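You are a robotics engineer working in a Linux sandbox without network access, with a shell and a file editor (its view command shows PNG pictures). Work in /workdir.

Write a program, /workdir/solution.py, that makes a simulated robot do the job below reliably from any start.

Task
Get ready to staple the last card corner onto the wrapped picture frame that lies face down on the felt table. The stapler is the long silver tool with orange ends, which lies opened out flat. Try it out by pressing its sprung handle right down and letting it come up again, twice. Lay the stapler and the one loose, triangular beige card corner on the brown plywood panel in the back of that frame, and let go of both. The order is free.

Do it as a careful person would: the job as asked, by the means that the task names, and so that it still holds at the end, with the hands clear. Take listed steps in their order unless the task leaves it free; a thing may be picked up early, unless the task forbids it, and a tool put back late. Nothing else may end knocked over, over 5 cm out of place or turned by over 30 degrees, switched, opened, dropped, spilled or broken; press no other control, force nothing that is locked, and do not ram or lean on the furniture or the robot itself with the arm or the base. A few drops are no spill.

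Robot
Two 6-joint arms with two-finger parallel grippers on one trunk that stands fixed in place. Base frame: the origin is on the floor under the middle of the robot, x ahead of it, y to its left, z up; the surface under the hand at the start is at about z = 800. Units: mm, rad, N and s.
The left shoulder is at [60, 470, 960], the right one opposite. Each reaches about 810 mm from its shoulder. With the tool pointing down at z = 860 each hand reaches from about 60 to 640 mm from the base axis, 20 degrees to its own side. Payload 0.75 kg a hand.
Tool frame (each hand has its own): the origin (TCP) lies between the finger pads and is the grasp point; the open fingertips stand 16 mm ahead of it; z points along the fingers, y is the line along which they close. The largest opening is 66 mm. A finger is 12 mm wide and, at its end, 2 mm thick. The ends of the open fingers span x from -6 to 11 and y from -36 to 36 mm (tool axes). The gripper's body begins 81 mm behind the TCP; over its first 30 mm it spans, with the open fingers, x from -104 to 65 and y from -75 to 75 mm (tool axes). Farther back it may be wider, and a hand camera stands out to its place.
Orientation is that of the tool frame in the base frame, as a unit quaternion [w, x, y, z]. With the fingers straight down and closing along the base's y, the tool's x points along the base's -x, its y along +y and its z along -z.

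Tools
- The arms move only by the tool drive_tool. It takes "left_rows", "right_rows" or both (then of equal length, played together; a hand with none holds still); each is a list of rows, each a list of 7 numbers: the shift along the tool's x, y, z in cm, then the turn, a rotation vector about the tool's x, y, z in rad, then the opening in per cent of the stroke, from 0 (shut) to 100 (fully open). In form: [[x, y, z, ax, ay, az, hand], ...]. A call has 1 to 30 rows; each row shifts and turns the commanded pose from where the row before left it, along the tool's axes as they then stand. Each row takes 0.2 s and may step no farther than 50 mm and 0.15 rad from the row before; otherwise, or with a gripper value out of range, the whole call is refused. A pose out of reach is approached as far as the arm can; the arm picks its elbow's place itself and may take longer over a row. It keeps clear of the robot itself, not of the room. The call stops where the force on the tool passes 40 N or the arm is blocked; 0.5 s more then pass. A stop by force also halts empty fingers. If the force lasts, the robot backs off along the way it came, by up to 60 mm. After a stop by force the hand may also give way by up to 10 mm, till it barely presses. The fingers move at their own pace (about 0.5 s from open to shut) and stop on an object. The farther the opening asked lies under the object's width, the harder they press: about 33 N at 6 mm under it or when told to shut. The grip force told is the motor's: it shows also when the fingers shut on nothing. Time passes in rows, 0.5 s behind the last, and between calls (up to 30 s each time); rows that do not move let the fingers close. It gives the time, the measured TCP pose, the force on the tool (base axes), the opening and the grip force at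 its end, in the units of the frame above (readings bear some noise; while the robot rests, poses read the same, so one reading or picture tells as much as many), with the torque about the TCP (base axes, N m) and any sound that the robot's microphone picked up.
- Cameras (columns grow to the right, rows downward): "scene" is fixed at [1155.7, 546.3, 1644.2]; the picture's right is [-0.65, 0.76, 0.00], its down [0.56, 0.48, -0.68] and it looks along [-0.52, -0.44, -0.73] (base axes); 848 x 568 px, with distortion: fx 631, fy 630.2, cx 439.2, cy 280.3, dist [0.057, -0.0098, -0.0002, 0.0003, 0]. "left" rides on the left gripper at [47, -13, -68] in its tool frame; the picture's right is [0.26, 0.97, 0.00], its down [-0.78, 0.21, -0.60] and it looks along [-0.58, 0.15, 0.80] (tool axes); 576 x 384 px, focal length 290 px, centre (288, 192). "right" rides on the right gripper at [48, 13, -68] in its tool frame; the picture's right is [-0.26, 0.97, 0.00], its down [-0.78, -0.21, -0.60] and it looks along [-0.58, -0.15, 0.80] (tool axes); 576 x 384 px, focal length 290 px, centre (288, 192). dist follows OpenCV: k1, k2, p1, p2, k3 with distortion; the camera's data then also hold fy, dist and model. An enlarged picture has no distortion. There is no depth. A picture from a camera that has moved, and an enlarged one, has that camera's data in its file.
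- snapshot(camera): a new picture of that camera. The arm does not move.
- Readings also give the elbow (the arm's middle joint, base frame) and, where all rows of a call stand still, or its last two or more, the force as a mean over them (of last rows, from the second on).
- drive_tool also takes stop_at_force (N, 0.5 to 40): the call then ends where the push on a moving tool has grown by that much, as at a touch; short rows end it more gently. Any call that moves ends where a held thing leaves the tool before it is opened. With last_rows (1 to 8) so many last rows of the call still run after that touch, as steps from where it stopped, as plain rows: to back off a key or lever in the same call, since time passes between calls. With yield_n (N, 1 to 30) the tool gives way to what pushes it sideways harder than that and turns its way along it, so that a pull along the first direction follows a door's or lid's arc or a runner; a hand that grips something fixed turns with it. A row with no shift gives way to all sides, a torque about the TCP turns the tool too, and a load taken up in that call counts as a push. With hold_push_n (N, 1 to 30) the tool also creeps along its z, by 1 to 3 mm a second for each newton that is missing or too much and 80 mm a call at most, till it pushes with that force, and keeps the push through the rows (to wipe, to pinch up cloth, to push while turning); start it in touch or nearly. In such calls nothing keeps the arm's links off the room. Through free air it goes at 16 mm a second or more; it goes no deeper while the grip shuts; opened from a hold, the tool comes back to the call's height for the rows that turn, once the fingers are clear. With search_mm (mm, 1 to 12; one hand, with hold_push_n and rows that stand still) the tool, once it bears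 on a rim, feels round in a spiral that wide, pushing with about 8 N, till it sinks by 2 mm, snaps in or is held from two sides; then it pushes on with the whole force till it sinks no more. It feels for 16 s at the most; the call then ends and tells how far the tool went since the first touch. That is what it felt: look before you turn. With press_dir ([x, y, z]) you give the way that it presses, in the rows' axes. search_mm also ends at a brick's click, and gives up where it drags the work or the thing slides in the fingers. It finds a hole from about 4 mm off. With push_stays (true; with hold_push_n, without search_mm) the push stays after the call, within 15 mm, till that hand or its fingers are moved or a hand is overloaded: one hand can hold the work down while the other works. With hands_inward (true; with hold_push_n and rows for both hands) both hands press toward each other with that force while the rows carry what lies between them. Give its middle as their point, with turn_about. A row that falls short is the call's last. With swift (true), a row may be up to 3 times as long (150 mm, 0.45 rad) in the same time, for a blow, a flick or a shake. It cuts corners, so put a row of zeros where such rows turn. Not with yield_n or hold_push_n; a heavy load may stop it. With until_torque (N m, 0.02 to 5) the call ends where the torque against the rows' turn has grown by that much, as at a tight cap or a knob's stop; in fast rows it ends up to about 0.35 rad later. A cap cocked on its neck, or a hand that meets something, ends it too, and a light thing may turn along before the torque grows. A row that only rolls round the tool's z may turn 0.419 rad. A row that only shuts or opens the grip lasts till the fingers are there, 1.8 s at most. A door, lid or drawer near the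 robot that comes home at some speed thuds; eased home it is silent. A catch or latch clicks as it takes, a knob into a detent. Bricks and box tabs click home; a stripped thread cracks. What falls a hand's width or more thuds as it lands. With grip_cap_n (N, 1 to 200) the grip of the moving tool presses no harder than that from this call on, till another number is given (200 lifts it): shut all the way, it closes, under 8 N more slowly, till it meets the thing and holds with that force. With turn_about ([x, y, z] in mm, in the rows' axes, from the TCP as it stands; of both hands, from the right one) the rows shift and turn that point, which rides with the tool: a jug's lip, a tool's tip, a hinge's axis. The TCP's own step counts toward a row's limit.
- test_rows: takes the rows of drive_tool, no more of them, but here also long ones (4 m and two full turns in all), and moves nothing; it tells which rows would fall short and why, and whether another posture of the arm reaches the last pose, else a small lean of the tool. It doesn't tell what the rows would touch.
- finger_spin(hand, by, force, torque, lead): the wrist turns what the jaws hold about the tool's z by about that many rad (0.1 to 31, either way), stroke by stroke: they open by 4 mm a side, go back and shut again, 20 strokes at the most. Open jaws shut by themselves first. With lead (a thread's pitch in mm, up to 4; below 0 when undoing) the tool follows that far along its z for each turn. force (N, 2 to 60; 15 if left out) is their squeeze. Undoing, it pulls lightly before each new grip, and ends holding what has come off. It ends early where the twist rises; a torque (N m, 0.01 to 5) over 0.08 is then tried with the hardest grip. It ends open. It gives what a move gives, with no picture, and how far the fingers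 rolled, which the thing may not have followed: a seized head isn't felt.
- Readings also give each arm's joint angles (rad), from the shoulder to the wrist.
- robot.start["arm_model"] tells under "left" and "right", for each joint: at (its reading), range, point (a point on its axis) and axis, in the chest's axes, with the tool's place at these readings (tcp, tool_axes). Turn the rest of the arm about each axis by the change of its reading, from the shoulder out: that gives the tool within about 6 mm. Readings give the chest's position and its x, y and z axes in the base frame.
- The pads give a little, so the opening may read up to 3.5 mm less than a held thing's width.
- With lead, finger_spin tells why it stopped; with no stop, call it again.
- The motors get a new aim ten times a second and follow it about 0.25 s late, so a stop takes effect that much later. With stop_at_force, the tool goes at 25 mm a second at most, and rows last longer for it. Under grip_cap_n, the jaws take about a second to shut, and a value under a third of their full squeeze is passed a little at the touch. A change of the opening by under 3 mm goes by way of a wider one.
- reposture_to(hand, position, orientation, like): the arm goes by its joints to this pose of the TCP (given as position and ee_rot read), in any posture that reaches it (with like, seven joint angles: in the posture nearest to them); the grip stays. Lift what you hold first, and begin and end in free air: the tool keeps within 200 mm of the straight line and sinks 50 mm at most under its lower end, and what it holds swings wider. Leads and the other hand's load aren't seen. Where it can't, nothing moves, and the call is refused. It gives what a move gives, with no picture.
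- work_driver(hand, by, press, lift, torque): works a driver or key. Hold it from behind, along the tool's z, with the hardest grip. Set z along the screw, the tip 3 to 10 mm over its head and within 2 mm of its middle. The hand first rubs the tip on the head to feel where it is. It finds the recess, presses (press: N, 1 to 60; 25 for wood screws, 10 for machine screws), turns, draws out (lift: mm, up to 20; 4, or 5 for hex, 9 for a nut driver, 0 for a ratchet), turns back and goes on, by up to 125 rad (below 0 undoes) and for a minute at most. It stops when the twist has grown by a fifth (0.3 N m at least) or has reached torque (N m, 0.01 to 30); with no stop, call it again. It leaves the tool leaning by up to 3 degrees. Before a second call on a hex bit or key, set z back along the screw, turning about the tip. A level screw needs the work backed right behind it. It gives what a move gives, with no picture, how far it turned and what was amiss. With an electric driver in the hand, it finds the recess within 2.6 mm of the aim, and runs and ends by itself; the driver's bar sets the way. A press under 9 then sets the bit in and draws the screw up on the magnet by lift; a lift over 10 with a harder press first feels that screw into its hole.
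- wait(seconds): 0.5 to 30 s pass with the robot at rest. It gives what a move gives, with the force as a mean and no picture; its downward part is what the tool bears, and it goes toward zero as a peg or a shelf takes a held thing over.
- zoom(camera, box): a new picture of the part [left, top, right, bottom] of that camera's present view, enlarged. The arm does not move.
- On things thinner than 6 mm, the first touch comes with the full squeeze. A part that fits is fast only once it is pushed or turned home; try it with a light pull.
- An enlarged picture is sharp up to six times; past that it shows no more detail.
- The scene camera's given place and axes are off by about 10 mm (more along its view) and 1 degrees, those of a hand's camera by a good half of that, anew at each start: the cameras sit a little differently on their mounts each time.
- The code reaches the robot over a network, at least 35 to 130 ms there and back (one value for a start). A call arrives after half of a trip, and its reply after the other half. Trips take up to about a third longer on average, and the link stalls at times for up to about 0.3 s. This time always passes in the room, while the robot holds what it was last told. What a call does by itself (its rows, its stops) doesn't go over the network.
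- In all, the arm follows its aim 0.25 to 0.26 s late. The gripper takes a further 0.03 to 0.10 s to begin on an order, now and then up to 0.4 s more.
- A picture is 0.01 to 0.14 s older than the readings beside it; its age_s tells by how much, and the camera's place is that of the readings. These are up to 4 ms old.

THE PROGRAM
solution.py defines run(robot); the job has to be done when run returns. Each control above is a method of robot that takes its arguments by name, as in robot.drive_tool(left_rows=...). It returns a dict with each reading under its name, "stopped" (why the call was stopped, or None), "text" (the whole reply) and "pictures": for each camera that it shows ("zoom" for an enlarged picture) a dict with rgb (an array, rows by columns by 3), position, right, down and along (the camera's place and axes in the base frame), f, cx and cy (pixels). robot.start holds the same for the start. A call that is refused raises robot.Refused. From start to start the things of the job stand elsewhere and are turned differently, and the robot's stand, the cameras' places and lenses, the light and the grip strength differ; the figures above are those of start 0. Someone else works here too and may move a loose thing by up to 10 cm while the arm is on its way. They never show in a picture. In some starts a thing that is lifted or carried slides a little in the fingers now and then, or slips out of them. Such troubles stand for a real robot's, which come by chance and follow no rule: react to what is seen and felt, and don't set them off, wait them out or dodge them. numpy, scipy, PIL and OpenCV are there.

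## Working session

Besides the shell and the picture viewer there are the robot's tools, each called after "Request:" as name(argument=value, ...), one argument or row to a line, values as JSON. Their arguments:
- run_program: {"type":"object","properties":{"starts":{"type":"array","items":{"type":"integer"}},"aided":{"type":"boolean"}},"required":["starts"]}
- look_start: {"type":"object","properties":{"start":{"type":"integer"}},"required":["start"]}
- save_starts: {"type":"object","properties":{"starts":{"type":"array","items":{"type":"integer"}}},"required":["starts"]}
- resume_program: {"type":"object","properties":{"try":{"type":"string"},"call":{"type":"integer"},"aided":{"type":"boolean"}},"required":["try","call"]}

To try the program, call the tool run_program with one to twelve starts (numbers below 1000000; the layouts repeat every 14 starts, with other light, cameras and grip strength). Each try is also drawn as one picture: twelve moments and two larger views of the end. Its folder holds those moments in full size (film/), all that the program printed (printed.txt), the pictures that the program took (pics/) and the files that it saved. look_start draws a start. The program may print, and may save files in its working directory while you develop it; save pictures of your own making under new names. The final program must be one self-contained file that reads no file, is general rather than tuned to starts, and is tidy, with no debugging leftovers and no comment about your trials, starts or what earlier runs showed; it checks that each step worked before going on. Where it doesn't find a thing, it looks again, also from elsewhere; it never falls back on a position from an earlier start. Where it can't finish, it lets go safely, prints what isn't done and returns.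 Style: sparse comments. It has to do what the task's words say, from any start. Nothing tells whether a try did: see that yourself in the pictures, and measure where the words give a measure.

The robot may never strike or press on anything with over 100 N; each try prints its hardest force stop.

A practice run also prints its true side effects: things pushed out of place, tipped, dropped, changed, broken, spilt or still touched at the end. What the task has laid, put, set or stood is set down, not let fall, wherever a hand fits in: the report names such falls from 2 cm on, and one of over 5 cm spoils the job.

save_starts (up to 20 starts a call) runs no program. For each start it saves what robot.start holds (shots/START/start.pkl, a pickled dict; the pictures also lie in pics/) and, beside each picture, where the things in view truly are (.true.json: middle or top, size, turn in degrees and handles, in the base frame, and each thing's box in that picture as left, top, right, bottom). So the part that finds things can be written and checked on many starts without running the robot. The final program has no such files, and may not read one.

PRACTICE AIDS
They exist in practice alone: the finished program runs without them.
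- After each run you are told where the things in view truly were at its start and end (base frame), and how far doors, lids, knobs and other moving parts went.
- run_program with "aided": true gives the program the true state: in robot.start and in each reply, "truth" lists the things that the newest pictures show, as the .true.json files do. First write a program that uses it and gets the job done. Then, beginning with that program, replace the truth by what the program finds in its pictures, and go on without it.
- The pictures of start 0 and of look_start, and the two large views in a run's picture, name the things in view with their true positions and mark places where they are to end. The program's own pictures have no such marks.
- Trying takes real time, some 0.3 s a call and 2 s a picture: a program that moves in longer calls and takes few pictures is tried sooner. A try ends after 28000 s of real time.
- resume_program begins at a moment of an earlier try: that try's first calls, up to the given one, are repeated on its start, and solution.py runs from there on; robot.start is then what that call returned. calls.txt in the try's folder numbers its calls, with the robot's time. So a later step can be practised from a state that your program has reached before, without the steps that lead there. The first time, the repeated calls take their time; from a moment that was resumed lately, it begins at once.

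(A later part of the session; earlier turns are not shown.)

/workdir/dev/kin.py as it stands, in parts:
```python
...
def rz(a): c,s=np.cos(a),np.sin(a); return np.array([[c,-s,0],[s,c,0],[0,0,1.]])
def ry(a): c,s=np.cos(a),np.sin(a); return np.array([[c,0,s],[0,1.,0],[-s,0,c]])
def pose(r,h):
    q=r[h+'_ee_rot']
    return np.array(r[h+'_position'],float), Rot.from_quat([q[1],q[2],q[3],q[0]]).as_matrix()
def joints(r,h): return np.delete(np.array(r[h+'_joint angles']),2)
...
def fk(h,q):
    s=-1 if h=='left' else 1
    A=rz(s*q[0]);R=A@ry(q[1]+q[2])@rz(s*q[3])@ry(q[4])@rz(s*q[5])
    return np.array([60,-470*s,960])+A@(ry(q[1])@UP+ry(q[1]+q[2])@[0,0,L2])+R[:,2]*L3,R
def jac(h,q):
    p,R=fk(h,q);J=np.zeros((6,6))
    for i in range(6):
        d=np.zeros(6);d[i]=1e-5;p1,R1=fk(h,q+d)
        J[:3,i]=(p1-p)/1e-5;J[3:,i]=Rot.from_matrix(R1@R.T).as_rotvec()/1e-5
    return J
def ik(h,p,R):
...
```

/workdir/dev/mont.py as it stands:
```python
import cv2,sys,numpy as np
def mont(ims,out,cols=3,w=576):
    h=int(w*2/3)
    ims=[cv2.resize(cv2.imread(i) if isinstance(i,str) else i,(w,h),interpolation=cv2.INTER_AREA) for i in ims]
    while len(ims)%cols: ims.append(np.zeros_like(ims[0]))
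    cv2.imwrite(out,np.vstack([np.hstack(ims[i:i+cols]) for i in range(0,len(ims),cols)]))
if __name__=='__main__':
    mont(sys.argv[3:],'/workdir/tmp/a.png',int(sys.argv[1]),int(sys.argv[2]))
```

View /workdir/tmp/a.png

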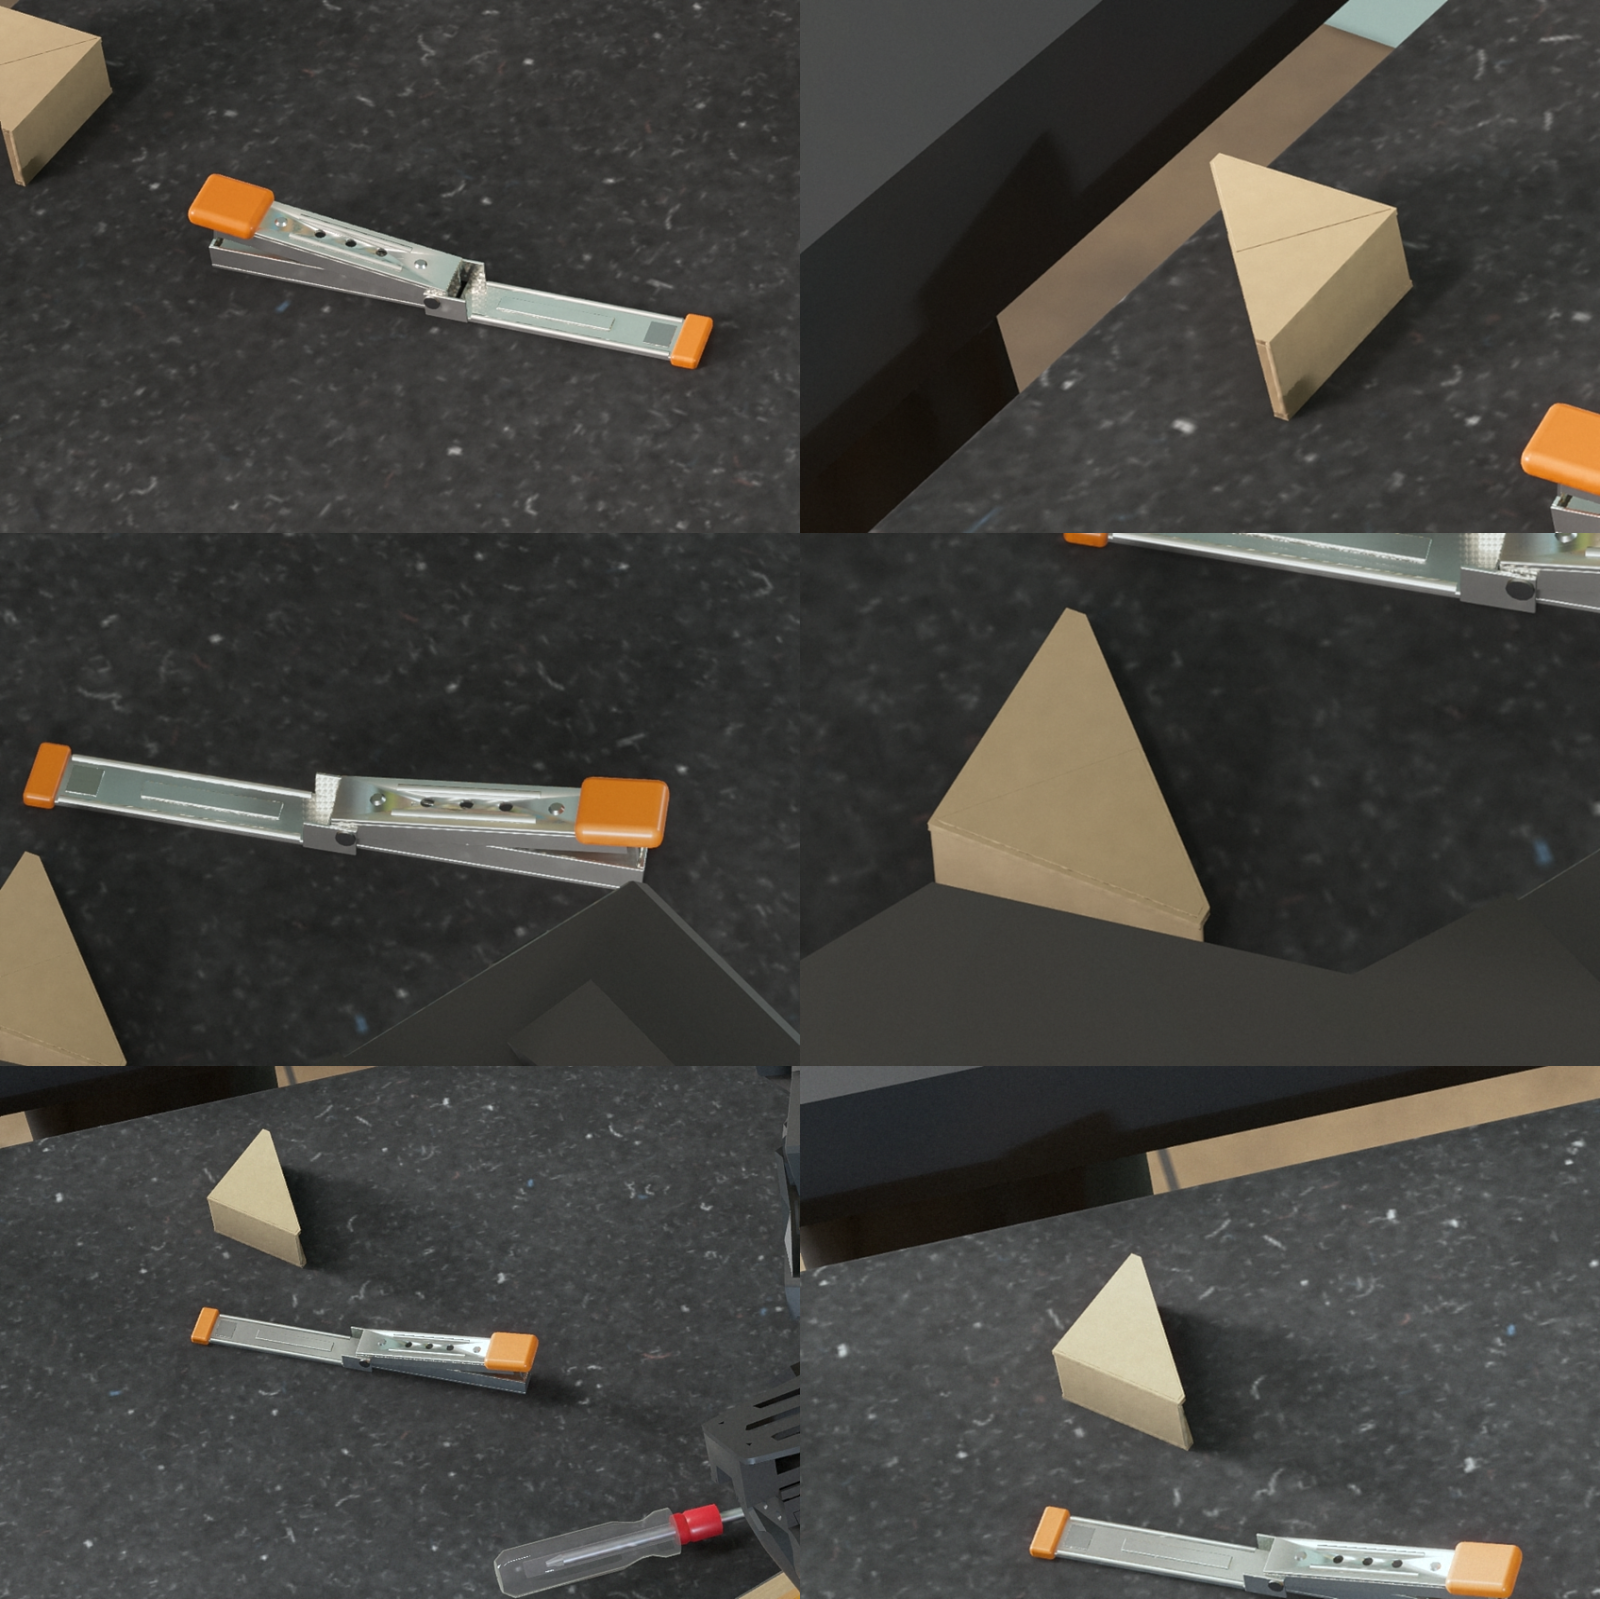

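```bash
cd /workdir; cat > dev/fitdims.py <<'EOF'
import pickle,sys,cv2,numpy as np,itertools
from scipy.optimize import least_squares
from scipy.sparse import lil_matrix
sys.path.insert(0,'dev')
from kin import *
np.set_printoptions(precision=1,suppress=True,linewidth=200)
TH=np.linspace(0,2*np.pi,48,endpoint=False);N=np.c_[np.cos(TH),np.sin(TH)]
def cam(p): return np.array(p['position']),np.c_[p['right'],p['down'],p['along']]
def proj(p,P,d=np.zeros(6)):
    c,R=cam(p);R=Rot.from_rotvec(np.radians(d[3:])).as_matrix()@R;X=(P-c-d[:3])@R
    return X[:,:2]/X[:,2:]*p['f']+[p['cx']-.5,p['cy']-.5]
oc=np.array([v for v in itertools.product(range(5),repeat=3) if sum(v)==4],float);oc/=np.linalg.norm(oc,axis=1)[:,None]
def rbox(c,s,r,pitch):
    P=np.vstack([(np.array(s)/2-r+oc*r)*sg for sg in itertools.product((-1,1),repeat=3)])
    return P@ry(-np.radians(pitch)).T+c
def parts(m):
    a,t,h=m[13:16]
    tri=np.array([[0,0],[a,0],[a,t],[t,a],[0,a]])-m[16]
    return rbox([m[0],0,m[1]],m[2:5],m[5],m[6]),rbox([m[7],0,m[8]],m[9:12],m[12],0),np.array([[*v,z] for v in tri for z in(0,h)])
m0=np.array([73,26,23,19,7,2.5,10, -92,3,10,20,6,2, 54,3,27,27.])
def warm(rgb):
    f=cv2.GaussianBlur(rgb.astype(np.float32),(0,0),.7);return f
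obs=[]
import json
for s in (1,2,3,4,5,6,7,9):
    L=pickle.load(open(f'runs/004_start{s}/log.pkl','rb'));T=L[0][1]
    for l in L:
        if l[0] not in('zs','zc','st','cap','card'): continue
        p=l[1];T={**T,**{t['name']:t for t in (l[2] or [])}}
        f=warm(p['rgb']);w=np.log((f[...,0]+8)/(f[...,2]+8));w-=np.median(w)
        if l[0] in('zc','card'):
            o=np.array(T['card corner']['centre']);o[2]=800;R=rz(np.radians(T['card corner']['yaw']+CY)) if 0 else rz(np.radians(T['card corner']['yaw']));idx=[2];mask=w>.22
        else:
            o=np.array(T['stapler handle']['pivot']);o[2]=800;R=rz(np.radians(T['stapler']['yaw']));idx=[0,1];mask=(f[...,0]-f[...,2]>55)&(w>.5)
        mask=cv2.morphologyEx(mask.astype(np.uint8),cv2.MORPH_OPEN,np.ones((2,2)),anchor=(0,0)) if 0 else cv2.medianBlur(mask.astype(np.uint8),3)
        n,lab,st,ce=cv2.connectedComponentsWithStats(mask);H=[]
        for i in idx:
            uv=proj(p,parts(m0)[i]@R.T+o);A=cv2.contourArea(cv2.convexHull(uv.astype(np.float32)))
            c=[(np.linalg.norm(ce[k]-uv.mean(0)),k) for k in range(1,n) if .5<st[k,4]/A<2]
            if not c or min(c)[0]>150: break
            k=min(c)[1];x,y,ww,hh,_=st[k]
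            if x==0 or y==0 or x+ww==mask.shape[1] or y+hh==mask.shape[0]: break
            pts=np.argwhere(lab==k)[:,::-1];H.append((pts@N.T).max(0)+.2)
        else: obs.append((s,l[0],p,o,R,idx,H,l[3] if len(l)>3 else None))
def res1(P,ob,d):
    s,tag,p,o,R,idx,H,_=ob
    r=[(proj(p,P[i]@R.T+o,d)@N.T).max(0)-h for i,h in zip(idx,H)]
    sg=np.array([8,8,8,.7,.7,.7]) if tag[0]=='z' else np.array([8,8,8,3,3,3])
    return np.r_[np.concatenate(r)/1.5,d/sg]
P=parts(m0);D=[least_squares(lambda d:res1(P,ob,d),np.zeros(6)) for ob in obs]
print([(o[0],o[1],round(d.cost)) for o,d in zip(obs,D)])
keep=[i for i,d in enumerate(D) if d.cost<150];obs=[obs[i] for i in keep];D=[D[i].x for i in keep]
for it in range(2):
    def res(x):
        P=parts(x[:17]);return np.concatenate([res1(P,ob,x[17+6*i:23+6*i]) for i,ob in enumerate(obs)]+[(x[:17]-m0)/np.array([.3]+[5]*16),[(x[8]-x[11]/2)*10]])
    x0=np.r_[m0,np.concatenate(D)];S=lil_matrix((len(res(x0)),len(x0)));S[:,:17]=1;k=0
    for i,ob in enumerate(obs): n=48*len(ob[5])+6;S[k:k+n,17+6*i:23+6*i]=1;k+=n
    sol=least_squares(res,x0,jac_sparsity=S,loss='soft_l1',max_nfev=60,x_scale='jac');x=sol.x;P=parts(x[:17]);print(x[:17])
    D=[x[17+6*i:23+6*i] for i in range(len(obs))];e=[np.sqrt(np.mean(res1(P,ob,d)[:-6]**2))*1.5 for ob,d in zip(obs,D)]
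    if it==0: keep=[i for i in range(len(e)) if e[i]<1.3];obs=[obs[i] for i in keep];D=[D[i] for i in keep]
for ob,d,ee in zip(obs,D,e):
    if ob[1][0]=='z': continue
    pm,Rm=pose(ob[7],'left');c=np.array(ob[2]['position']);dR=Rot.from_rotvec(np.radians(d[3:])).as_matrix()
    print(ob[0],ob[1],round(ee,2),d,'tcp',c+d[:3]+dR@(pm-c)-pm,'rot tool',Rm.T@d[3:])
EOF
python3 dev/fitdims.py | sed 's/  */ /g'
```

```text
[(1, 'zc', 8), (1, 'st', 78), (1, 'st', 95), (1, 'cap', 14), (1, 'card', 7), (1, 'card', 9), (2, 'zs', 74), (2, 'zc', 1719), (2, 'card', 10), (2, 'card', 13), (3, 'zs', 61), (3, 'st', 17), (3, 'st', 18), (3, 'card', 7), (3, 'card', 8), (4, 'zs', 140), (4, 'st', 22), (4, 'card', 7), (4, 'card', 5), (5, 'zc', 4056), (5, 'st', 22), (5, 'card', 7), (5, 'card', 6), (6, 'zs', 90), (6, 'card', 8), (6, 'card', 17), (7, 'zs', 146), (7, 'zc', 846), (7, 'card', 5), (7, 'card', 5), (9, 'zs', 54), (9, 'card', 55), (9, 'card', 7)]
[ 73. 24.2 24.2 21.6 7.7 3.1 7.6 -89.8 2.4 9.1 21. 4.7 1.3 53.7 4.3 27.2 27.5]
[ 73. 24.5 24.1 21.5 7.4 2.9 7.8 -89.8 2.2 9.1 21.4 4.5 1.4 53.7 4.3 27.1 27.1]
1 cap 0.54 [-7.7 -4.6 1.2 0.7 -3.5 -5.1] tcp [-1. -8.4 4.8] rot tool [ 1.7 -3.6 4.7]
1 card 0.58 [ 1.8 3.2 -2.5 0.3 -3.7 -4.5] tcp [ 1. 3.6 -2.9] rot tool [-2.7 1.2 5. ]
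1 card 0.71 [-0.1 2.5 -1.3 1.5 -4.2 -5. ] tcp [-3.1 4.2 -3.7] rot tool [-1.3 2.5 6. ]
2 card 0.56 [ 3.6 -10.2 -9.9 -3.9 -1. 3.6] tcp [ 7.1 -11.2 -6.4] rot tool [ 1. -3.7 -3.8]
2 card 0.83 [ 4.7 -13.2 -0.8 -3. -0.3 4.7] tcp [ 8.9 -10.9 2. ] rot tool [-0.4 -2.6 -4.9]
3 st 0.71 [ 7.1 -4.5 -10.7 0.3 -0.7 1.2] tcp [ 8.4 -3. -10.2] rot tool [-1. -0.3 -1. ]
3 st 0.83 [ 5.5 -9.2 -9.7 0.1 -0.5 0.5] tcp [ 6.2 -8.6 -9.2] rot tool [-0.6 -0.3 -0.2]
3 card 0.54 [ 9.4 -3.2 -13. 0.1 -0.6 0.4] tcp [ 10.4 -2.7 -12.6] rot tool [-0.7 -0.3 -0.3]
3 card 0.64 [ 4.2 -9. -9.6 0.9 -1.4 0.3] tcp [ 5.5 -8.1 -9.1] rot tool [-1.6 -0.1 0.4]
4 st 0.91 [ 6.9 3.8 -7.1 -3. -0.3 1.4] tcp [ 6.6 2.5 -8.1] rot tool [ 2.5 0.3 -2.1]
4 card 0.56 [ 1. -5.3 -11.7 -2.2 -0.7 1.7] tcp [ 2.6 -6. -9.9] rot tool [ 0.9 -2. -1.9]
4 card 0.47 [ 8.2 -8.1 -2.9 -1.6 2. 1.7] tcp [ 7.8 -7.4 -4.1] rot tool [ 1.6 0.5 -2.6]
5 st 0.95 [ 6.3 10.7 2.8 0.1 0.2 -1.5] tcp [ 4.4 10.5 2.6] rot tool [0.6 0.1 1.4]
5 card 0.72 [ 0.9 7.6 1.6 -0. -0.4 -0.5] tcp [0.9 7.4 1.7] rot tool [-0.3 -0. 0.6]
5 card 0.57 [ 3.4 6.6 3.1 0.3 -0.3 -0.7] tcp [2.8 6.6 2.8] rot tool [-0. 0.3 0.8]
6 card 0.64 [-3.5 -3.1 -2.8 -0.8 -1.5 2.5] tcp [-0.7 -1.6 -1. ] rot tool [-0.9 -1.6 -2.4]
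6 card 1.26 [ 2.3 -6.1 5.6 1.6 0.2 3. ] tcp [ 4.1 -1.7 4.2] rot tool [-2.2 1.3 -2.2]
7 card 0.5 [ 1.6 -0.5 -2. -1.4 1.2 4.3] tcp [ 4.6 -0.8 -1. ] rot tool [ 0.6 -1.4 -4.4]
7 card 0.48 [ 2.9 -1.3 1.4 -0.6 2.1 4.1] tcp [ 6.4 -0.7 1.6] rot tool [ 0.3 -0.6 -4.6]
9 card 0.56 [ 4. -10.2 -0.6 -1.3 0.9 4.9] tcp [ 2. -5.2 -2. ] rot tool [-0.9 0.9 -5. ]
```

```bash
cd /workdir; cat > dev/sysid.py <<'EOF'
import pickle,sys,numpy as np
sys.path.insert(0,'dev')
from kin import *
np.set_printoptions(precision=2,suppress=True,linewidth=200)
def te(p,R,r):
    q=joints(r,'left');J=jac('left',q);J[:3]/=1000
    pm,Rm=pose(r,'left')
    return J.T@np.r_[r['left_ft_force'],r['left_moment']],ik('left',pm,Rm)-ik('left',p,R),fk('left',q)[0]-pm
L=pickle.load(open('runs/003_start0/log.pkl','rb'))
D=[te(*l[1:]) for l in L[:44]]
T=np.array([d[0] for d in D]);E=np.array([d[1] for d in D]);F=np.array([d[2] for d in D])
print('fk err',F.mean(0),F.std(0))
for j in range(6):
    a=np.polyfit(E[:,j],T[:,j],1);print(j,a,np.std(T[:,j]-np.polyval(a,E[:,j])),T[:40,j].min(),T[:40,j].max())
for s in (1,2,3,4,5,6,7,9):
    L=[l for l in pickle.load(open(f'runs/004_start{s}/log.pkl','rb')) if l[0]=='go']
    D=[te(*l[1:]) for l in L];T=np.array([d[0] for d in D]);E=np.array([d[1] for d in D]);F=np.array([d[2] for d in D])
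    print(s,'K',np.array([np.polyfit(E[:,j],T[:,j],1)[0] for j in range(6)]).round(),'tau',T.min(0),T.max(0),'e',(1000*E.min(0)).round()[:3],(1000*E.max(0)).round()[:3],abs(F).max(0),[l[3]['left_grip_width'] for l in L[:3]],[l[3]['stopped'] for l in L if l[3]['stopped']])
L=pickle.load(open('runs/003_start0/log.pkl','rb'));print(L[44][3]['text'][:900])
EOF
python3 dev/sysid.py | sed 's/  */ /g'
```

```text
fk err [-0.12 0.1 -0.05] [0.23 0.24 0.35]
0 [98.13 0.26] 0.4252536023382586 -0.7728204367887958 1.0864875488154995
1 [152.74 -1.13] 1.4984062451054756 -3.2193799142106054 4.150052761922771
2 [247.74 0.39] 1.4883357942294904 -4.421220816399592 4.435299731925952
3 [-2.74 0.06] 0.06996735384252985 -0.13473826083133 0.1821046686703529
4 [-82.4 0.17] 0.9412346720059398 -2.2378225865117183 2.0730894680463128
5 [-0.6 -0.03] 0.052604041882692694 -0.12489320148763988 0.08984141891404807
1 K [ 107. -26. 343. 2. -321. 1.] tau [-1.02 -2.31 -4.7 -0.44 -2.63 -0.08] [0.93 4.44 7.19 0.34 6.27 0.08] e [ -6. -16. -11.] [ 4. 34. 29.] [0.34 0.36 0.84] [65.9, 25.9, 0.0] []
2 K [ -0. 18. 129. -10. -107. -2.] tau [-0.55 -4.3 -5.15 -0.3 -3.08 -0.08] [0.94 3.16 7.35 0.79 5.12 0.09] e [ -5. -12. -26.] [ 5. 27. 17.] [0.68 0.64 0.9 ] [66.0, 26.0, 0.0] []
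3 K [ 78. 14. 230. 3. 302. -0.] tau [-0.62 -3.32 -4.35 -0.24 -3.03 -0.03] [0.91 3.95 6.5 0.09 5.9 0.06] e [ -7. -9. -10.] [ 2. 34. 7.] [0.46 0.43 0.97] [66.0, 26.0, 0.0] []
4 K [ 42. -51. 137. 15. -132. 1.] tau [-1.66 -3.73 -5.67 -0.63 -3.69 -0.04] [0.91 5.12 7.22 0.16 6.28 0.06] e [ -3. -2. -35.] [ 3. 33. 3.] [0.49 0.41 1.05] [66.1, 25.9, 0.0] []
5 K [ 43. 54. 4. -18. 39. -0.] tau [-0.28 -3.14 -4.29 -0.2 -2.48 -0.08] [0.58 3.09 5.96 0.56 5.62 0.1 ] e [ -4. -10. -31.] [ 6. 29. 9.] [0.37 0.59 0.39] [66.0, 25.9, 0.0] []
6 K [-19. -10. 8. 4. 52. -1.] tau [-1.2 -2.9 -4.51 -0.35 -3.9 -0.06] [0.78 3.53 6.25 0.14 5.81 0.04] e [ -4. -7. -44.] [ 3. 34. 7.] [0.62 0.35 0.58] [66.0, 25.8, 0.0] []
7 K [-12. -51. 41. -4. 74. -3.] tau [-0.83 -2.84 -6.39 -0.29 -4.65 -0.05] [0.47 4.52 7.11 0.24 6.71 0.06] e [ -5. -6. -33.] [ 7. 35. 0.] [0.56 0.75 0.94] [65.9, 26.0, 0.0] []
9 K [ 28. 81. 216. -1. -125. -3.] tau [-0.8 -3.04 -4.82 -0.46 -2.65 -0.05] [0.9 4.53 5.91 0.62 4.5 0.06] e [ -6. -6. -26.] [ 9. 36. 7.] [0.4 0.55 0.54] [66.0, 25.9, 0.0] []
time: 45.6
left_position: [526.4, 326.8, 812.9]
left_ee_rot: [0.273, 0.167, 0.946, -0.051]
left_ft_force: [-14.5, 5.6, 28.2]
left_moment: [0.14, 0.55, -0.06]
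left_grip_width: 0.0
left_gripper_force: 22.4
left_joint angles: [0.279, 0.442, 0.0, 1.974, 0.258, 0.171, -0.312]
left_elbow: [235.0, 420.0, 1206.0]
right_position: [300.8, -400.5, 1055.7]
right_ee_rot: [-0.003, 0.002, 1.0, 0.008]
right_ft_force: [3.3, 1.5, 0.8]
right_moment: [-0.03, 0.08, -0.04]
right_grip_width: 66.0
right_gripper_force: 0.0
right_joint angles: [0.269, -0.356, 0.0, 1.95, 0.016, 1.552, 0.271]
right_elbow: [13.0, -482.9, 1262.2]
left joints allow a turn about the tool's z of: [2.793, -3.316]
chest position: [-0.7, -0.2, 960.0]
chest axes: [[1.0, 0.0, 0.0008], [0.0, 1.0, 0.0001], [-0.0008, -0.0001, 1.0]]
```

```bash
cd /workdir; sed -i "s/return J.T@np.r_\[r\['left_ft_force'\],r\['left_moment'\]\]/return np.r_[J[:3,:3].T@r['left_ft_force'],J[3:,3:].T@r['left_moment']]/; /text/d" dev/sysid.py; cat >> dev/sysid.py <<'EOF'
L=pickle.load(open('runs/003_start0/log.pkl','rb'))
for l in L[38:45]:
    t,e,_=te(*l[1:]);print(t,(e*1000).round())
EOF
python3 dev/sysid.py | sed 's/  */ /g' | cut -c1-160
```

```text
fk err [-0.12 0.1 -0.05] [0.23 0.24 0.35]
0 [96.06 0.23] 0.4086011890542971 -0.8028204367894889 1.016487548814666
1 [161.29 -1.28] 1.7218009757145418 -3.628699558328776 4.53739595162915
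2 [274.4 0.39] 1.5881397738394833 -4.819622619792199 4.778625060197328
3 [ 0.94 -0.04] 0.06169768917527534 -0.14038387314813094 0.09254491562321746
4 [54.35 -0.14] 0.1712823720002644 -0.39184587590049647 0.4550262371223803
5 [-0.6 -0.03] 0.052604041882692694 -0.12489320148763988 0.08984141891404807
1 K [106. -35. 365. 5. 45. 1.] tau [-1.16 -2.41 -5.09 -0.12 -0.38 -0.08] [0.93 4.79 7.55 0.15 0.4 0.08] e [ -6. -16. -11.] [ 4. 34. 29.] [0.34 0.36 0.84] [65.9,
2 K [-18. -0. 139. 6. 22. -2.] tau [-0.55 -4.69 -5.57 -0.11 -0.5 -0.08] [0.98 3.62 7.81 0.16 0.48 0.09] e [ -5. -12. -26.] [ 5. 27. 17.] [0.68 0.64 0.9 ] [66.0,
3 K [ 76. 4. 237. 3. 10. -0.] tau [-0.54 -3.65 -4.72 -0.08 -0.38 -0.03] [0.94 4.33 6.88 0.1 0.38 0.06] e [ -7. -9. -10.] [ 2. 34. 7.] [0.46 0.43 0.97] [66.0, 26
4 K [ 35. -66. 148. 4. 15. 1.] tau [-1.72 -4.11 -6.04 -0.11 -0.43 -0.04] [0.96 5.55 7.63 0.11 0.42 0.06] e [ -3. -2. -35.] [ 3. 33. 3.] [0.49 0.41 1.05] [66.1, 
5 K [24. 46. 12. 5. 15. -0.] tau [-0.31 -3.6 -4.63 -0.12 -0.47 -0.08] [0.69 3.56 6.4 0.13 0.48 0.1 ] e [ -4. -10. -31.] [ 6. 29. 9.] [0.37 0.59 0.39] [66.0, 25.
6 K [-16. -19. 15. 4. 16. -1.] tau [-1.22 -3.39 -5. -0.09 -0.51 -0.06] [0.83 4.03 6.75 0.09 0.53 0.04] e [ -4. -7. -44.] [ 3. 34. 7.] [0.62 0.35 0.58] [66.0, 25
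7 K [-19. -66. 44. 6. -1. -3.] tau [-0.85 -3.07 -6.69 -0.15 -0.32 -0.05] [0.66 4.84 7.42 0.1 0.36 0.06] e [ -5. -6. -33.] [ 7. 35. 0.] [0.56 0.75 0.94] [65.9, 2
9 K [ 16. 81. 239. 5. 36. -3.] tau [-0.84 -3.28 -5.28 -0.13 -0.43 -0.05] [0.93 4.95 6.33 0.13 0.47 0.06] e [ -6. -6. -26.] [ 9. 36. 7.] [0.4 0.55 0.54] [66.0, 2
[ 0.02 -3.31 -2.61 -0.09 0.4 -0.08] [ -4. -10. -12. 29. 12. -30.]
[-0.22 -3.59 -2.94 -0.04 0.39 -0.03] [ -4. -10. -11. 33. 10. -35.]
[-0.27 -4.09 -3.55 -0.05 0.45 -0.05] [ -3. -12. -11. 28. 12. -26.]
[-0.31 -4.61 -3.22 -0.07 0.41 -0.07] [ -2. -14. -6. 32. 8. -32.]
[-0.23 -6.7 -3.13 -0.08 0.44 -0.07] [ -2. -26. -4. 33. 12. -30.]
[-0.48 -9.88 -2.03 -0.08 0.5 -0.06] [ -1. -37. -4. 29. 12. -27.]
[ -0.54 -11.45 -2.51 -0.03 0.56 -0.02] [ -1. -47. -4. 31. 14. -28.]
```

```bash
cd /workdir; sed -i "s/    pm,Rm=pose(r,'left')$/    pm,Rm=pose(r,'left');J[:3]-=np.cross(J[3:].T,Rm[:,2]*.2).T/" dev/sysid.py; python3 dev/sysid.py | sed 's/  */ /g' | cut -c1-130 | head -15; python3 -c "
import pickle
for s in range(6):
    d=pickle.load(open(f'shots/{s}/start.pkl','rb'));print(d['left_position'],d['left_ee_rot'],d['left_ft_force'],d['right_ee_rot'])
"; grep -m1 stopped runs/003_start0/printed.txt | cut -c150-
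```

```text
fk err [-0.12 0.1 -0.05] [0.23 0.24 0.35]
0 [75.35 0.19] 0.3170762989610346 -0.5925424318495974 0.825839480238354
1 [168.31 -0.91] 0.8884202231530898 -2.527736667205832 3.8130750535064055
2 [168.51 0.26] 0.8593261476416933 -2.3185425478406643 2.589688570390265
3 [ 0.94 -0.04] 0.06169768917527534 -0.14038387314813094 0.09254491562321746
4 [54.35 -0.14] 0.1712823720002644 -0.39184587590049647 0.4550262371223803
5 [-0.6 -0.03] 0.052604041882692694 -0.12489320148763988 0.08984141891404807
1 K [ 67. 117. 108. 5. 45. 1.] tau [-0.35 -2.77 -2.09 -0.12 -0.38 -0.08] [0.68 3.8 2.55 0.15 0.4 0.08] e [ -6. -16. -11.] [ 4. 34.
2 K [ 48. 142. 69. 6. 22. -2.] tau [-0.41 -3.4 -2.21 -0.11 -0.5 -0.08] [0.75 3.43 2.73 0.16 0.48 0.09] e [ -5. -12. -26.] [ 5. 27.
3 K [ 75. 159. 137. 3. 10. -0.] tau [-0.55 -1.96 -1.99 -0.08 -0.38 -0.03] [0.61 4.29 2.4 0.1 0.38 0.06] e [ -7. -9. -10.] [ 2. 34.
4 K [131. 178. 45. 4. 15. 1.] tau [-0.74 -2.86 -2.19 -0.11 -0.43 -0.04] [0.64 3.15 1.26 0.11 0.42 0.06] e [ -3. -2. -35.] [ 3. 33.
5 K [ 55. 101. 50. 5. 15. -0.] tau [-0.43 -2.54 -1.95 -0.12 -0.47 -0.08] [0.42 3.03 2.25 0.13 0.48 0.1 ] e [ -4. -10. -31.] [ 6. 2
6 K [ 72. 130. 11. 4. 16. -1.] tau [-0.87 -2.34 -2.06 -0.09 -0.51 -0.06] [0.43 4.06 2.07 0.09 0.53 0.04] e [ -4. -7. -44.] [ 3. 34
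7 K [ 34. 176. 31. 6. -1. -3.] tau [-0.37 -3.25 -2.01 -0.15 -0.32 -0.05] [0.52 3.72 2.49 0.1 0.36 0.06] e [ -5. -6. -33.] [ 7. 35.
9 K [ 34. 150. 136. 5. 36. -3.] tau [-0.28 -2.51 -2.28 -0.13 -0.43 -0.05] [0.57 4.14 2.9 0.13 0.47 0.06] e [ -6. -6. -26.] [ 9. 36
[410.7, 290.3, 1055.7] [-0.004, 0.0, 1.0, 0.003] [-0.1, 1.0, -0.5] [-0.002, 0.0, 1.0, -0.006]
[396.8, 287.7, 1071.1] [-0.005, 0.0, 1.0, 0.003] [0.3, 1.3, -0.5] [-0.003, 0.0, 1.0, -0.007]
[388.8, 288.5, 1009.6] [-0.004, 0.0, 1.0, 0.004] [-0.1, -0.1, 0.5] [-0.003, 0.0, 1.0, -0.004]
[292.3, 200.6, 1105.6] [-0.003, 0.001, 1.0, 0.004] [0.1, -0.1, 0.2] [-0.003, -0.001, 1.0, -0.006]
[321.9, 148.2, 1024.4] [-0.004, 0.0, 1.0, 0.005] [0.0, 0.1, -0.7] [-0.004, -0.001, 1.0, -0.006]
[395.5, 386.4, 1097.6] [-0.004, 0.0, 1.0, 0.002] [0.4, -0.2, -0.1] [-0.006, -0.001, 1.0, -0.004]
w 1 (left hand): the force on the tool passed its limit at 40 N (the readings are from after the stop); the commanded pose is now the measured one
```

```bash
cd /workdir; cat > dev/p0_head.py <<'EOF'
"""Try the stapler twice, then lay it and the loose card corner on the frame's plywood panel."""
import itertools

import cv2
import numpy as np
from scipy.ndimage import map_coordinates
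from scipy.spatial.transform import Rotation

TABLE_Z = 800.0
UP = np.array([0.0, 0.0, 1.0])
DEG = np.pi / 180


class Trouble(Exception):
    """A step did not work out; the job is taken up again from a fresh look."""


# ---------------------------------------------------------------- geometry

def turn(vector):
    return Rotation.from_rotvec(vector).as_matrix()


def turn_vector(matrix):
    return Rotation.from_matrix(matrix).as_rotvec()


def rot_y(angle):
    c, s = np.cos(angle), np.sin(angle)
    return np.array([[c, 0, s], [0, 1, 0], [-s, 0, c]])


def rot_z(angle):
    c, s = np.cos(angle), np.sin(angle)
    return np.array([[c, -s, 0], [s, c, 0], [0, 0, 1]])


def wrap(angle):
    return (angle + np.pi) % (2 * np.pi) - np.pi


def bearing(vector):
    return np.arctan2(vector[1], vector[0])


def ahead(heading):
    return np.array([np.cos(heading), np.sin(heading), 0.0])


def tool_axes(heading, lean):
    """Fingers down, their tips swung toward the heading by lean; they close across it."""
    return rot_z(heading) @ rot_y(np.pi - lean)


def heading_of(axes):
    return wrap(bearing(axes[:, 1]) - np.pi / 2)


class Pose:
    def __init__(self, origin, axes):
        self.origin, self.axes = np.array(origin, float), np.array(axes, float)

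    def __matmul__(self, other):
        return Pose(self.apply(other.origin), self.axes @ other.axes)

    def apply(self, points):
        return np.asarray(points, float) @ self.axes.T + self.origin

    def local(self, points):
        return (np.asarray(points, float) - self.origin) @ self.axes

    def inverse(self):
        return Pose(-self.origin @ self.axes, self.axes.T)

    def shifted(self, shift):
        return Pose(self.origin + shift, self.axes)

    def turned(self, matrix, about):
        return Pose(about + matrix @ (self.origin - about), matrix @ self.axes)

    def at_height(self, z):
        return Pose([*self.origin[:2], z], self.axes)

    @property
    def yaw(self):
        return bearing(self.axes[:, 0])


class View:
    """A picture with its camera."""

    def __init__(self, picture):
        self.rgb = np.asarray(picture["rgb"], np.float32)
        axes = np.column_stack([picture["right"], picture["down"], picture["along"]])
        self.pose = Pose(picture["position"], Rotation.from_matrix(axes).as_matrix())
        self.focal = np.array([picture["f"], picture.get("fy", picture["f"])], float)
        self.centre = np.array([picture["cx"], picture["cy"]], float) - 0.5
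        self.k1, self.k2 = picture["dist"][:2] if picture.get("dist") is not None else (0, 0)
        self.size = np.array(self.rgb.shape[1::-1])
        self.log = np.log(cv2.GaussianBlur(self.rgb, (0, 0), 0.8) + 8)

    def project(self, points):
        local = self.pose.local(points)
        flat = np.clip(local[..., :2] / np.maximum(local[..., 2:], 1.0), -8, 8)
        r2 = np.minimum((flat ** 2).sum(-1, keepdims=True), 1.5)
        return flat * (1 + self.k1 * r2 + self.k2 * r2 ** 2) * self.focal + self.centre

    def on_level(self, pixels, z):
        bent = flat = (np.asarray(pixels, float) - self.centre) / self.focal
        for _ in range(4):
            r2 = (flat ** 2).sum(-1, keepdims=True)
            flat = bent / (1 + self.k1 * r2 + self.k2 * r2 ** 2)
        rays = np.concatenate([flat, np.ones_like(flat[..., :1])], -1) @ self.pose.axes.T
        return self.pose.origin + rays * (z - self.pose.origin[2]) / np.minimum(rays[..., 2:], -1e-3)

    def shows(self, pixels, margin=0):
        return ((pixels >= margin) & (pixels <= self.size - 1 - margin)).all(-1)

    def scale_at(self, point):
        """Pixels to a millimetre."""
        return self.focal[0] / max(self.pose.local(point)[2], 20.0)


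def sample(image, pixels):
    return map_coordinates(image, [pixels[..., 1], pixels[..., 0]], order=1, mode="nearest")
EOF
python3 - <<'EOF'
import pickle,sys
sys.path.insert(0,'dev')
from p0_head import *
from mont import mont
ims=[];np.set_printoptions(precision=2,suppress=True)
for s in (0,2,4,7,9,11):
    v=View(pickle.load(open(f'shots/{s}/start.pkl','rb'))['pictures']['scene'])
    P=Pose([860,285,821],rot_z(17*DEG))
    g=np.stack(np.meshgrid(np.arange(-300,300.),np.arange(200,-200.,-1),[0.]),-1)[:,:,0]
    uv=v.project(P.apply(g)).astype(np.float32)
    im=cv2.remap(v.rgb,uv[...,0],uv[...,1],cv2.INTER_LINEAR)
    lg=np.log(im+8);a=lg[...,0]-lg[...,1];b=lg[...,1]-lg[...,2]
    print(s,[(round(float(np.median(a[sl])),2),round(float(np.median(b[sl])),2)) for sl in (np.s_[110:170,170:300],np.s_[240:290,170:300],np.s_[45:60,170:300],np.s_[100:300,0:20])])
    im=im[:,:,::-1].astype(np.uint8).copy();cv2.rectangle(im,(130,80),(470,320),(255,0,0),1);ims.append(im)
mont(ims,'tmp/a.png',3,500)
EOF
```

```text
0 [(0.37, 0.36), (0.33, 0.33), (0.49, 0.92), (0.09, 0.08)]
2 [(0.38, 0.41), (0.36, 0.39), (0.48, 0.95), (0.02, 0.04)]
4 [(0.39, 0.41), (0.37, 0.41), (0.48, 1.04), (0.02, 0.04)]
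7 [(0.36, 0.41), (0.34, 0.39), (0.38, 0.7), (-0.02, 0.06)]
9 [(0.31, 0.37), (0.28, 0.34), (0.39, 0.86), (-0.03, -0.0)]
11 [(0.41, 0.41), (0.39, 0.39), (0.35, 0.56), (0.05, 0.02)]
```

View /workdir/tmp/a.png

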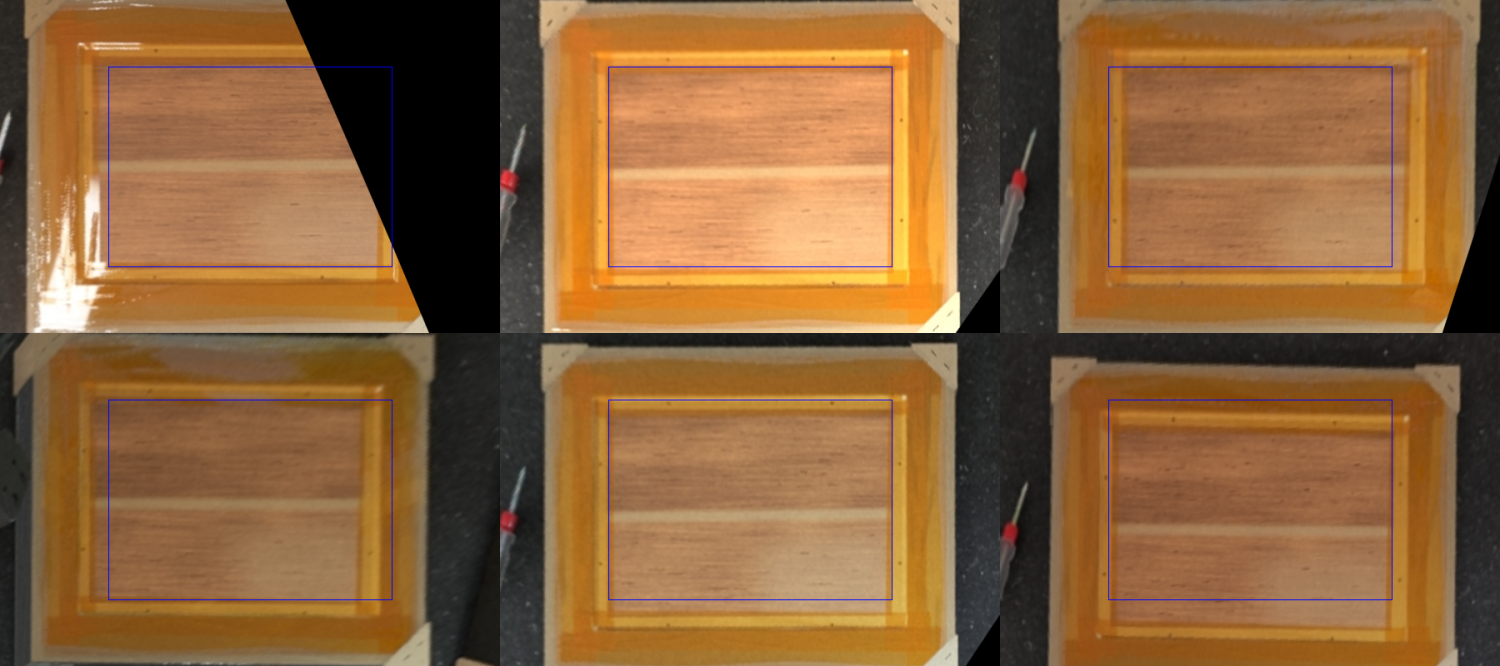

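```bash
cd /workdir; cat > dev/fitfinger.py <<'EOF'
import pickle,sys
sys.path.insert(0,'dev')
from p0_head import *
from kin import pose
from mont import mont
from scipy.optimize import least_squares
np.set_printoptions(precision=2,suppress=True,linewidth=200)
def edges(m,w,s):
    xa,ya,xb,yb,t0,t1,ty=m
    a=np.array([t0,s*w/2,16]);b=np.array([t1,s*(w/2+ty),16]);b0=np.array([t1,s*w/2,16])
    A=np.array([xa,s*(w/2+ya),-20]);B=np.array([xb,s*(w/2+yb),-20])
    f=lambda p,q,l,h,n:p+np.linspace(l,h,n)[:,None]*(q-p)
    return [f(A,a,0,.93,14),f(a,b0,.2,.8,5),f(b,B,.07,1,14)]
def pts(m,d,ob):
    v,T,w=ob[1:4];P=T@Pose(d[:3],turn(d[3:]*DEG));U=[];N=[]
    for s in(-1,1):
        for e in edges(m,w,s):
            u=v.project(P.apply(e));t=u[-1]-u[0];t/=np.linalg.norm(t);U.append(u);N.append(np.tile(s*np.array([t[1],-t[0]]),(len(u),1)))
    return np.vstack(U),np.vstack(N)
obs=[];S=(1,2,3,4,5,6,7,9)
for i,s in enumerate(S):
    for l in pickle.load(open(f'runs/004_start{s}/log.pkl','rb')):
        if l[0]=='panel' and l[3]['left_grip_width']>5:
            v=View(l[1]);sc=cv2.GaussianBlur(v.rgb[...,0]-.5*v.rgb[...,2],(0,0),.8)
            obs.append((i,v,Pose(*pose(l[3],'left')),l[3]['left_grip_width'],sc))
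m=np.array([-6,1,22,12,-6,6,2.]);m0=m.copy();D=np.zeros((8,6))
for L in (35,20,10,5,3,3):
    M=[]
    for ob in obs:
        U,N=pts(m,D[ob[0]],ob);t=np.arange(-L-1,L+1.1,.25)
        pr=sample(ob[4] if L<6 else np.minimum(ob[4],90),U[:,None]+t[:,None]*N[:,None]);g=pr[:,8:]-pr[:,:-8];k=g.argmax(1)
        M.append((U+t[4:-4][k][:,None]*N,(g.max(1)>20)&ob[1].shows(U,3)))
    def res(x):
        r=[]
        for ob,(E,ok) in zip(obs,M):
            U,N=pts(x[:7],x[7:].reshape(8,6)[ob[0]],ob);r.append((((U-E)*N).sum(1))[ok])
        return np.concatenate(r+[(x[7:].reshape(8,6)/[4,4,4,.4,.4,.4]).ravel(),(x[:7]-m0)/[5,5,5,5,2,2,.3],[(x[4]+x[5])*3]])
    sol=least_squares(res,np.r_[m,D.ravel()],loss='cauchy',f_scale=max(L/4,1),max_nfev=15);m=sol.x[:7];D=sol.x[7:].reshape(8,6);print(L,m,np.median(abs(sol.fun)))
print(D,D.mean(0))
ims=[]
for ob in obs[8:10]:
    im=ob[1].rgb[:,:,::-1].astype(np.uint8).copy()
    for u in pts(m,D[ob[0]],ob)[0]: cv2.circle(im,tuple(u.round().astype(int).tolist()),1,(0,255,0),-1)
    ims.append(im)
mont(ims,'tmp/a.png',2,576)
EOF
python3 dev/fitfinger.py
```

```text
35 [-22.83   4.89  12.5   16.45  -4.86   5.17   2.16] 0.7644582530779783
20 [-19.6    4.19  12.22  17.1   -4.48   4.67   1.94] 0.5178547652867833
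10 [-19.47   4.15  12.03  17.44  -4.54   4.67   1.87] 0.48429957046576255
5 [-18.21   3.62  12.16  17.22  -4.88   4.94   1.86] 0.4061307901755211
3 [-18.05   3.58  12.26  17.18  -4.89   4.93   1.92] 0.42019865216751495
3 [-18.04   3.58  12.23  17.2   -4.9    4.94   1.92] 0.45494076992145266
[[  0.57   2.63   3.74   0.5   -0.26   0.3 ]
 [ 11.52  -2.11  -6.32   0.58  -0.12  -0.43]
 [  6.48  -2.1  -11.3    0.44   0.04   0.07]
 [  9.33  -1.04  -9.21  -1.32   0.3   -0.35]
 [ -1.26  -3.9    3.23  -0.1    0.27   0.43]
 [  9.04  -0.48   2.04  -0.3    0.92  -0.12]
 [  5.86  -6.45   1.71  -0.62  -0.13  -0.06]
 [  6.81   0.61  -1.86  -0.14  -0.1    0.21]] [ 6.04 -1.61 -2.25 -0.12  0.12  0.  ]
```

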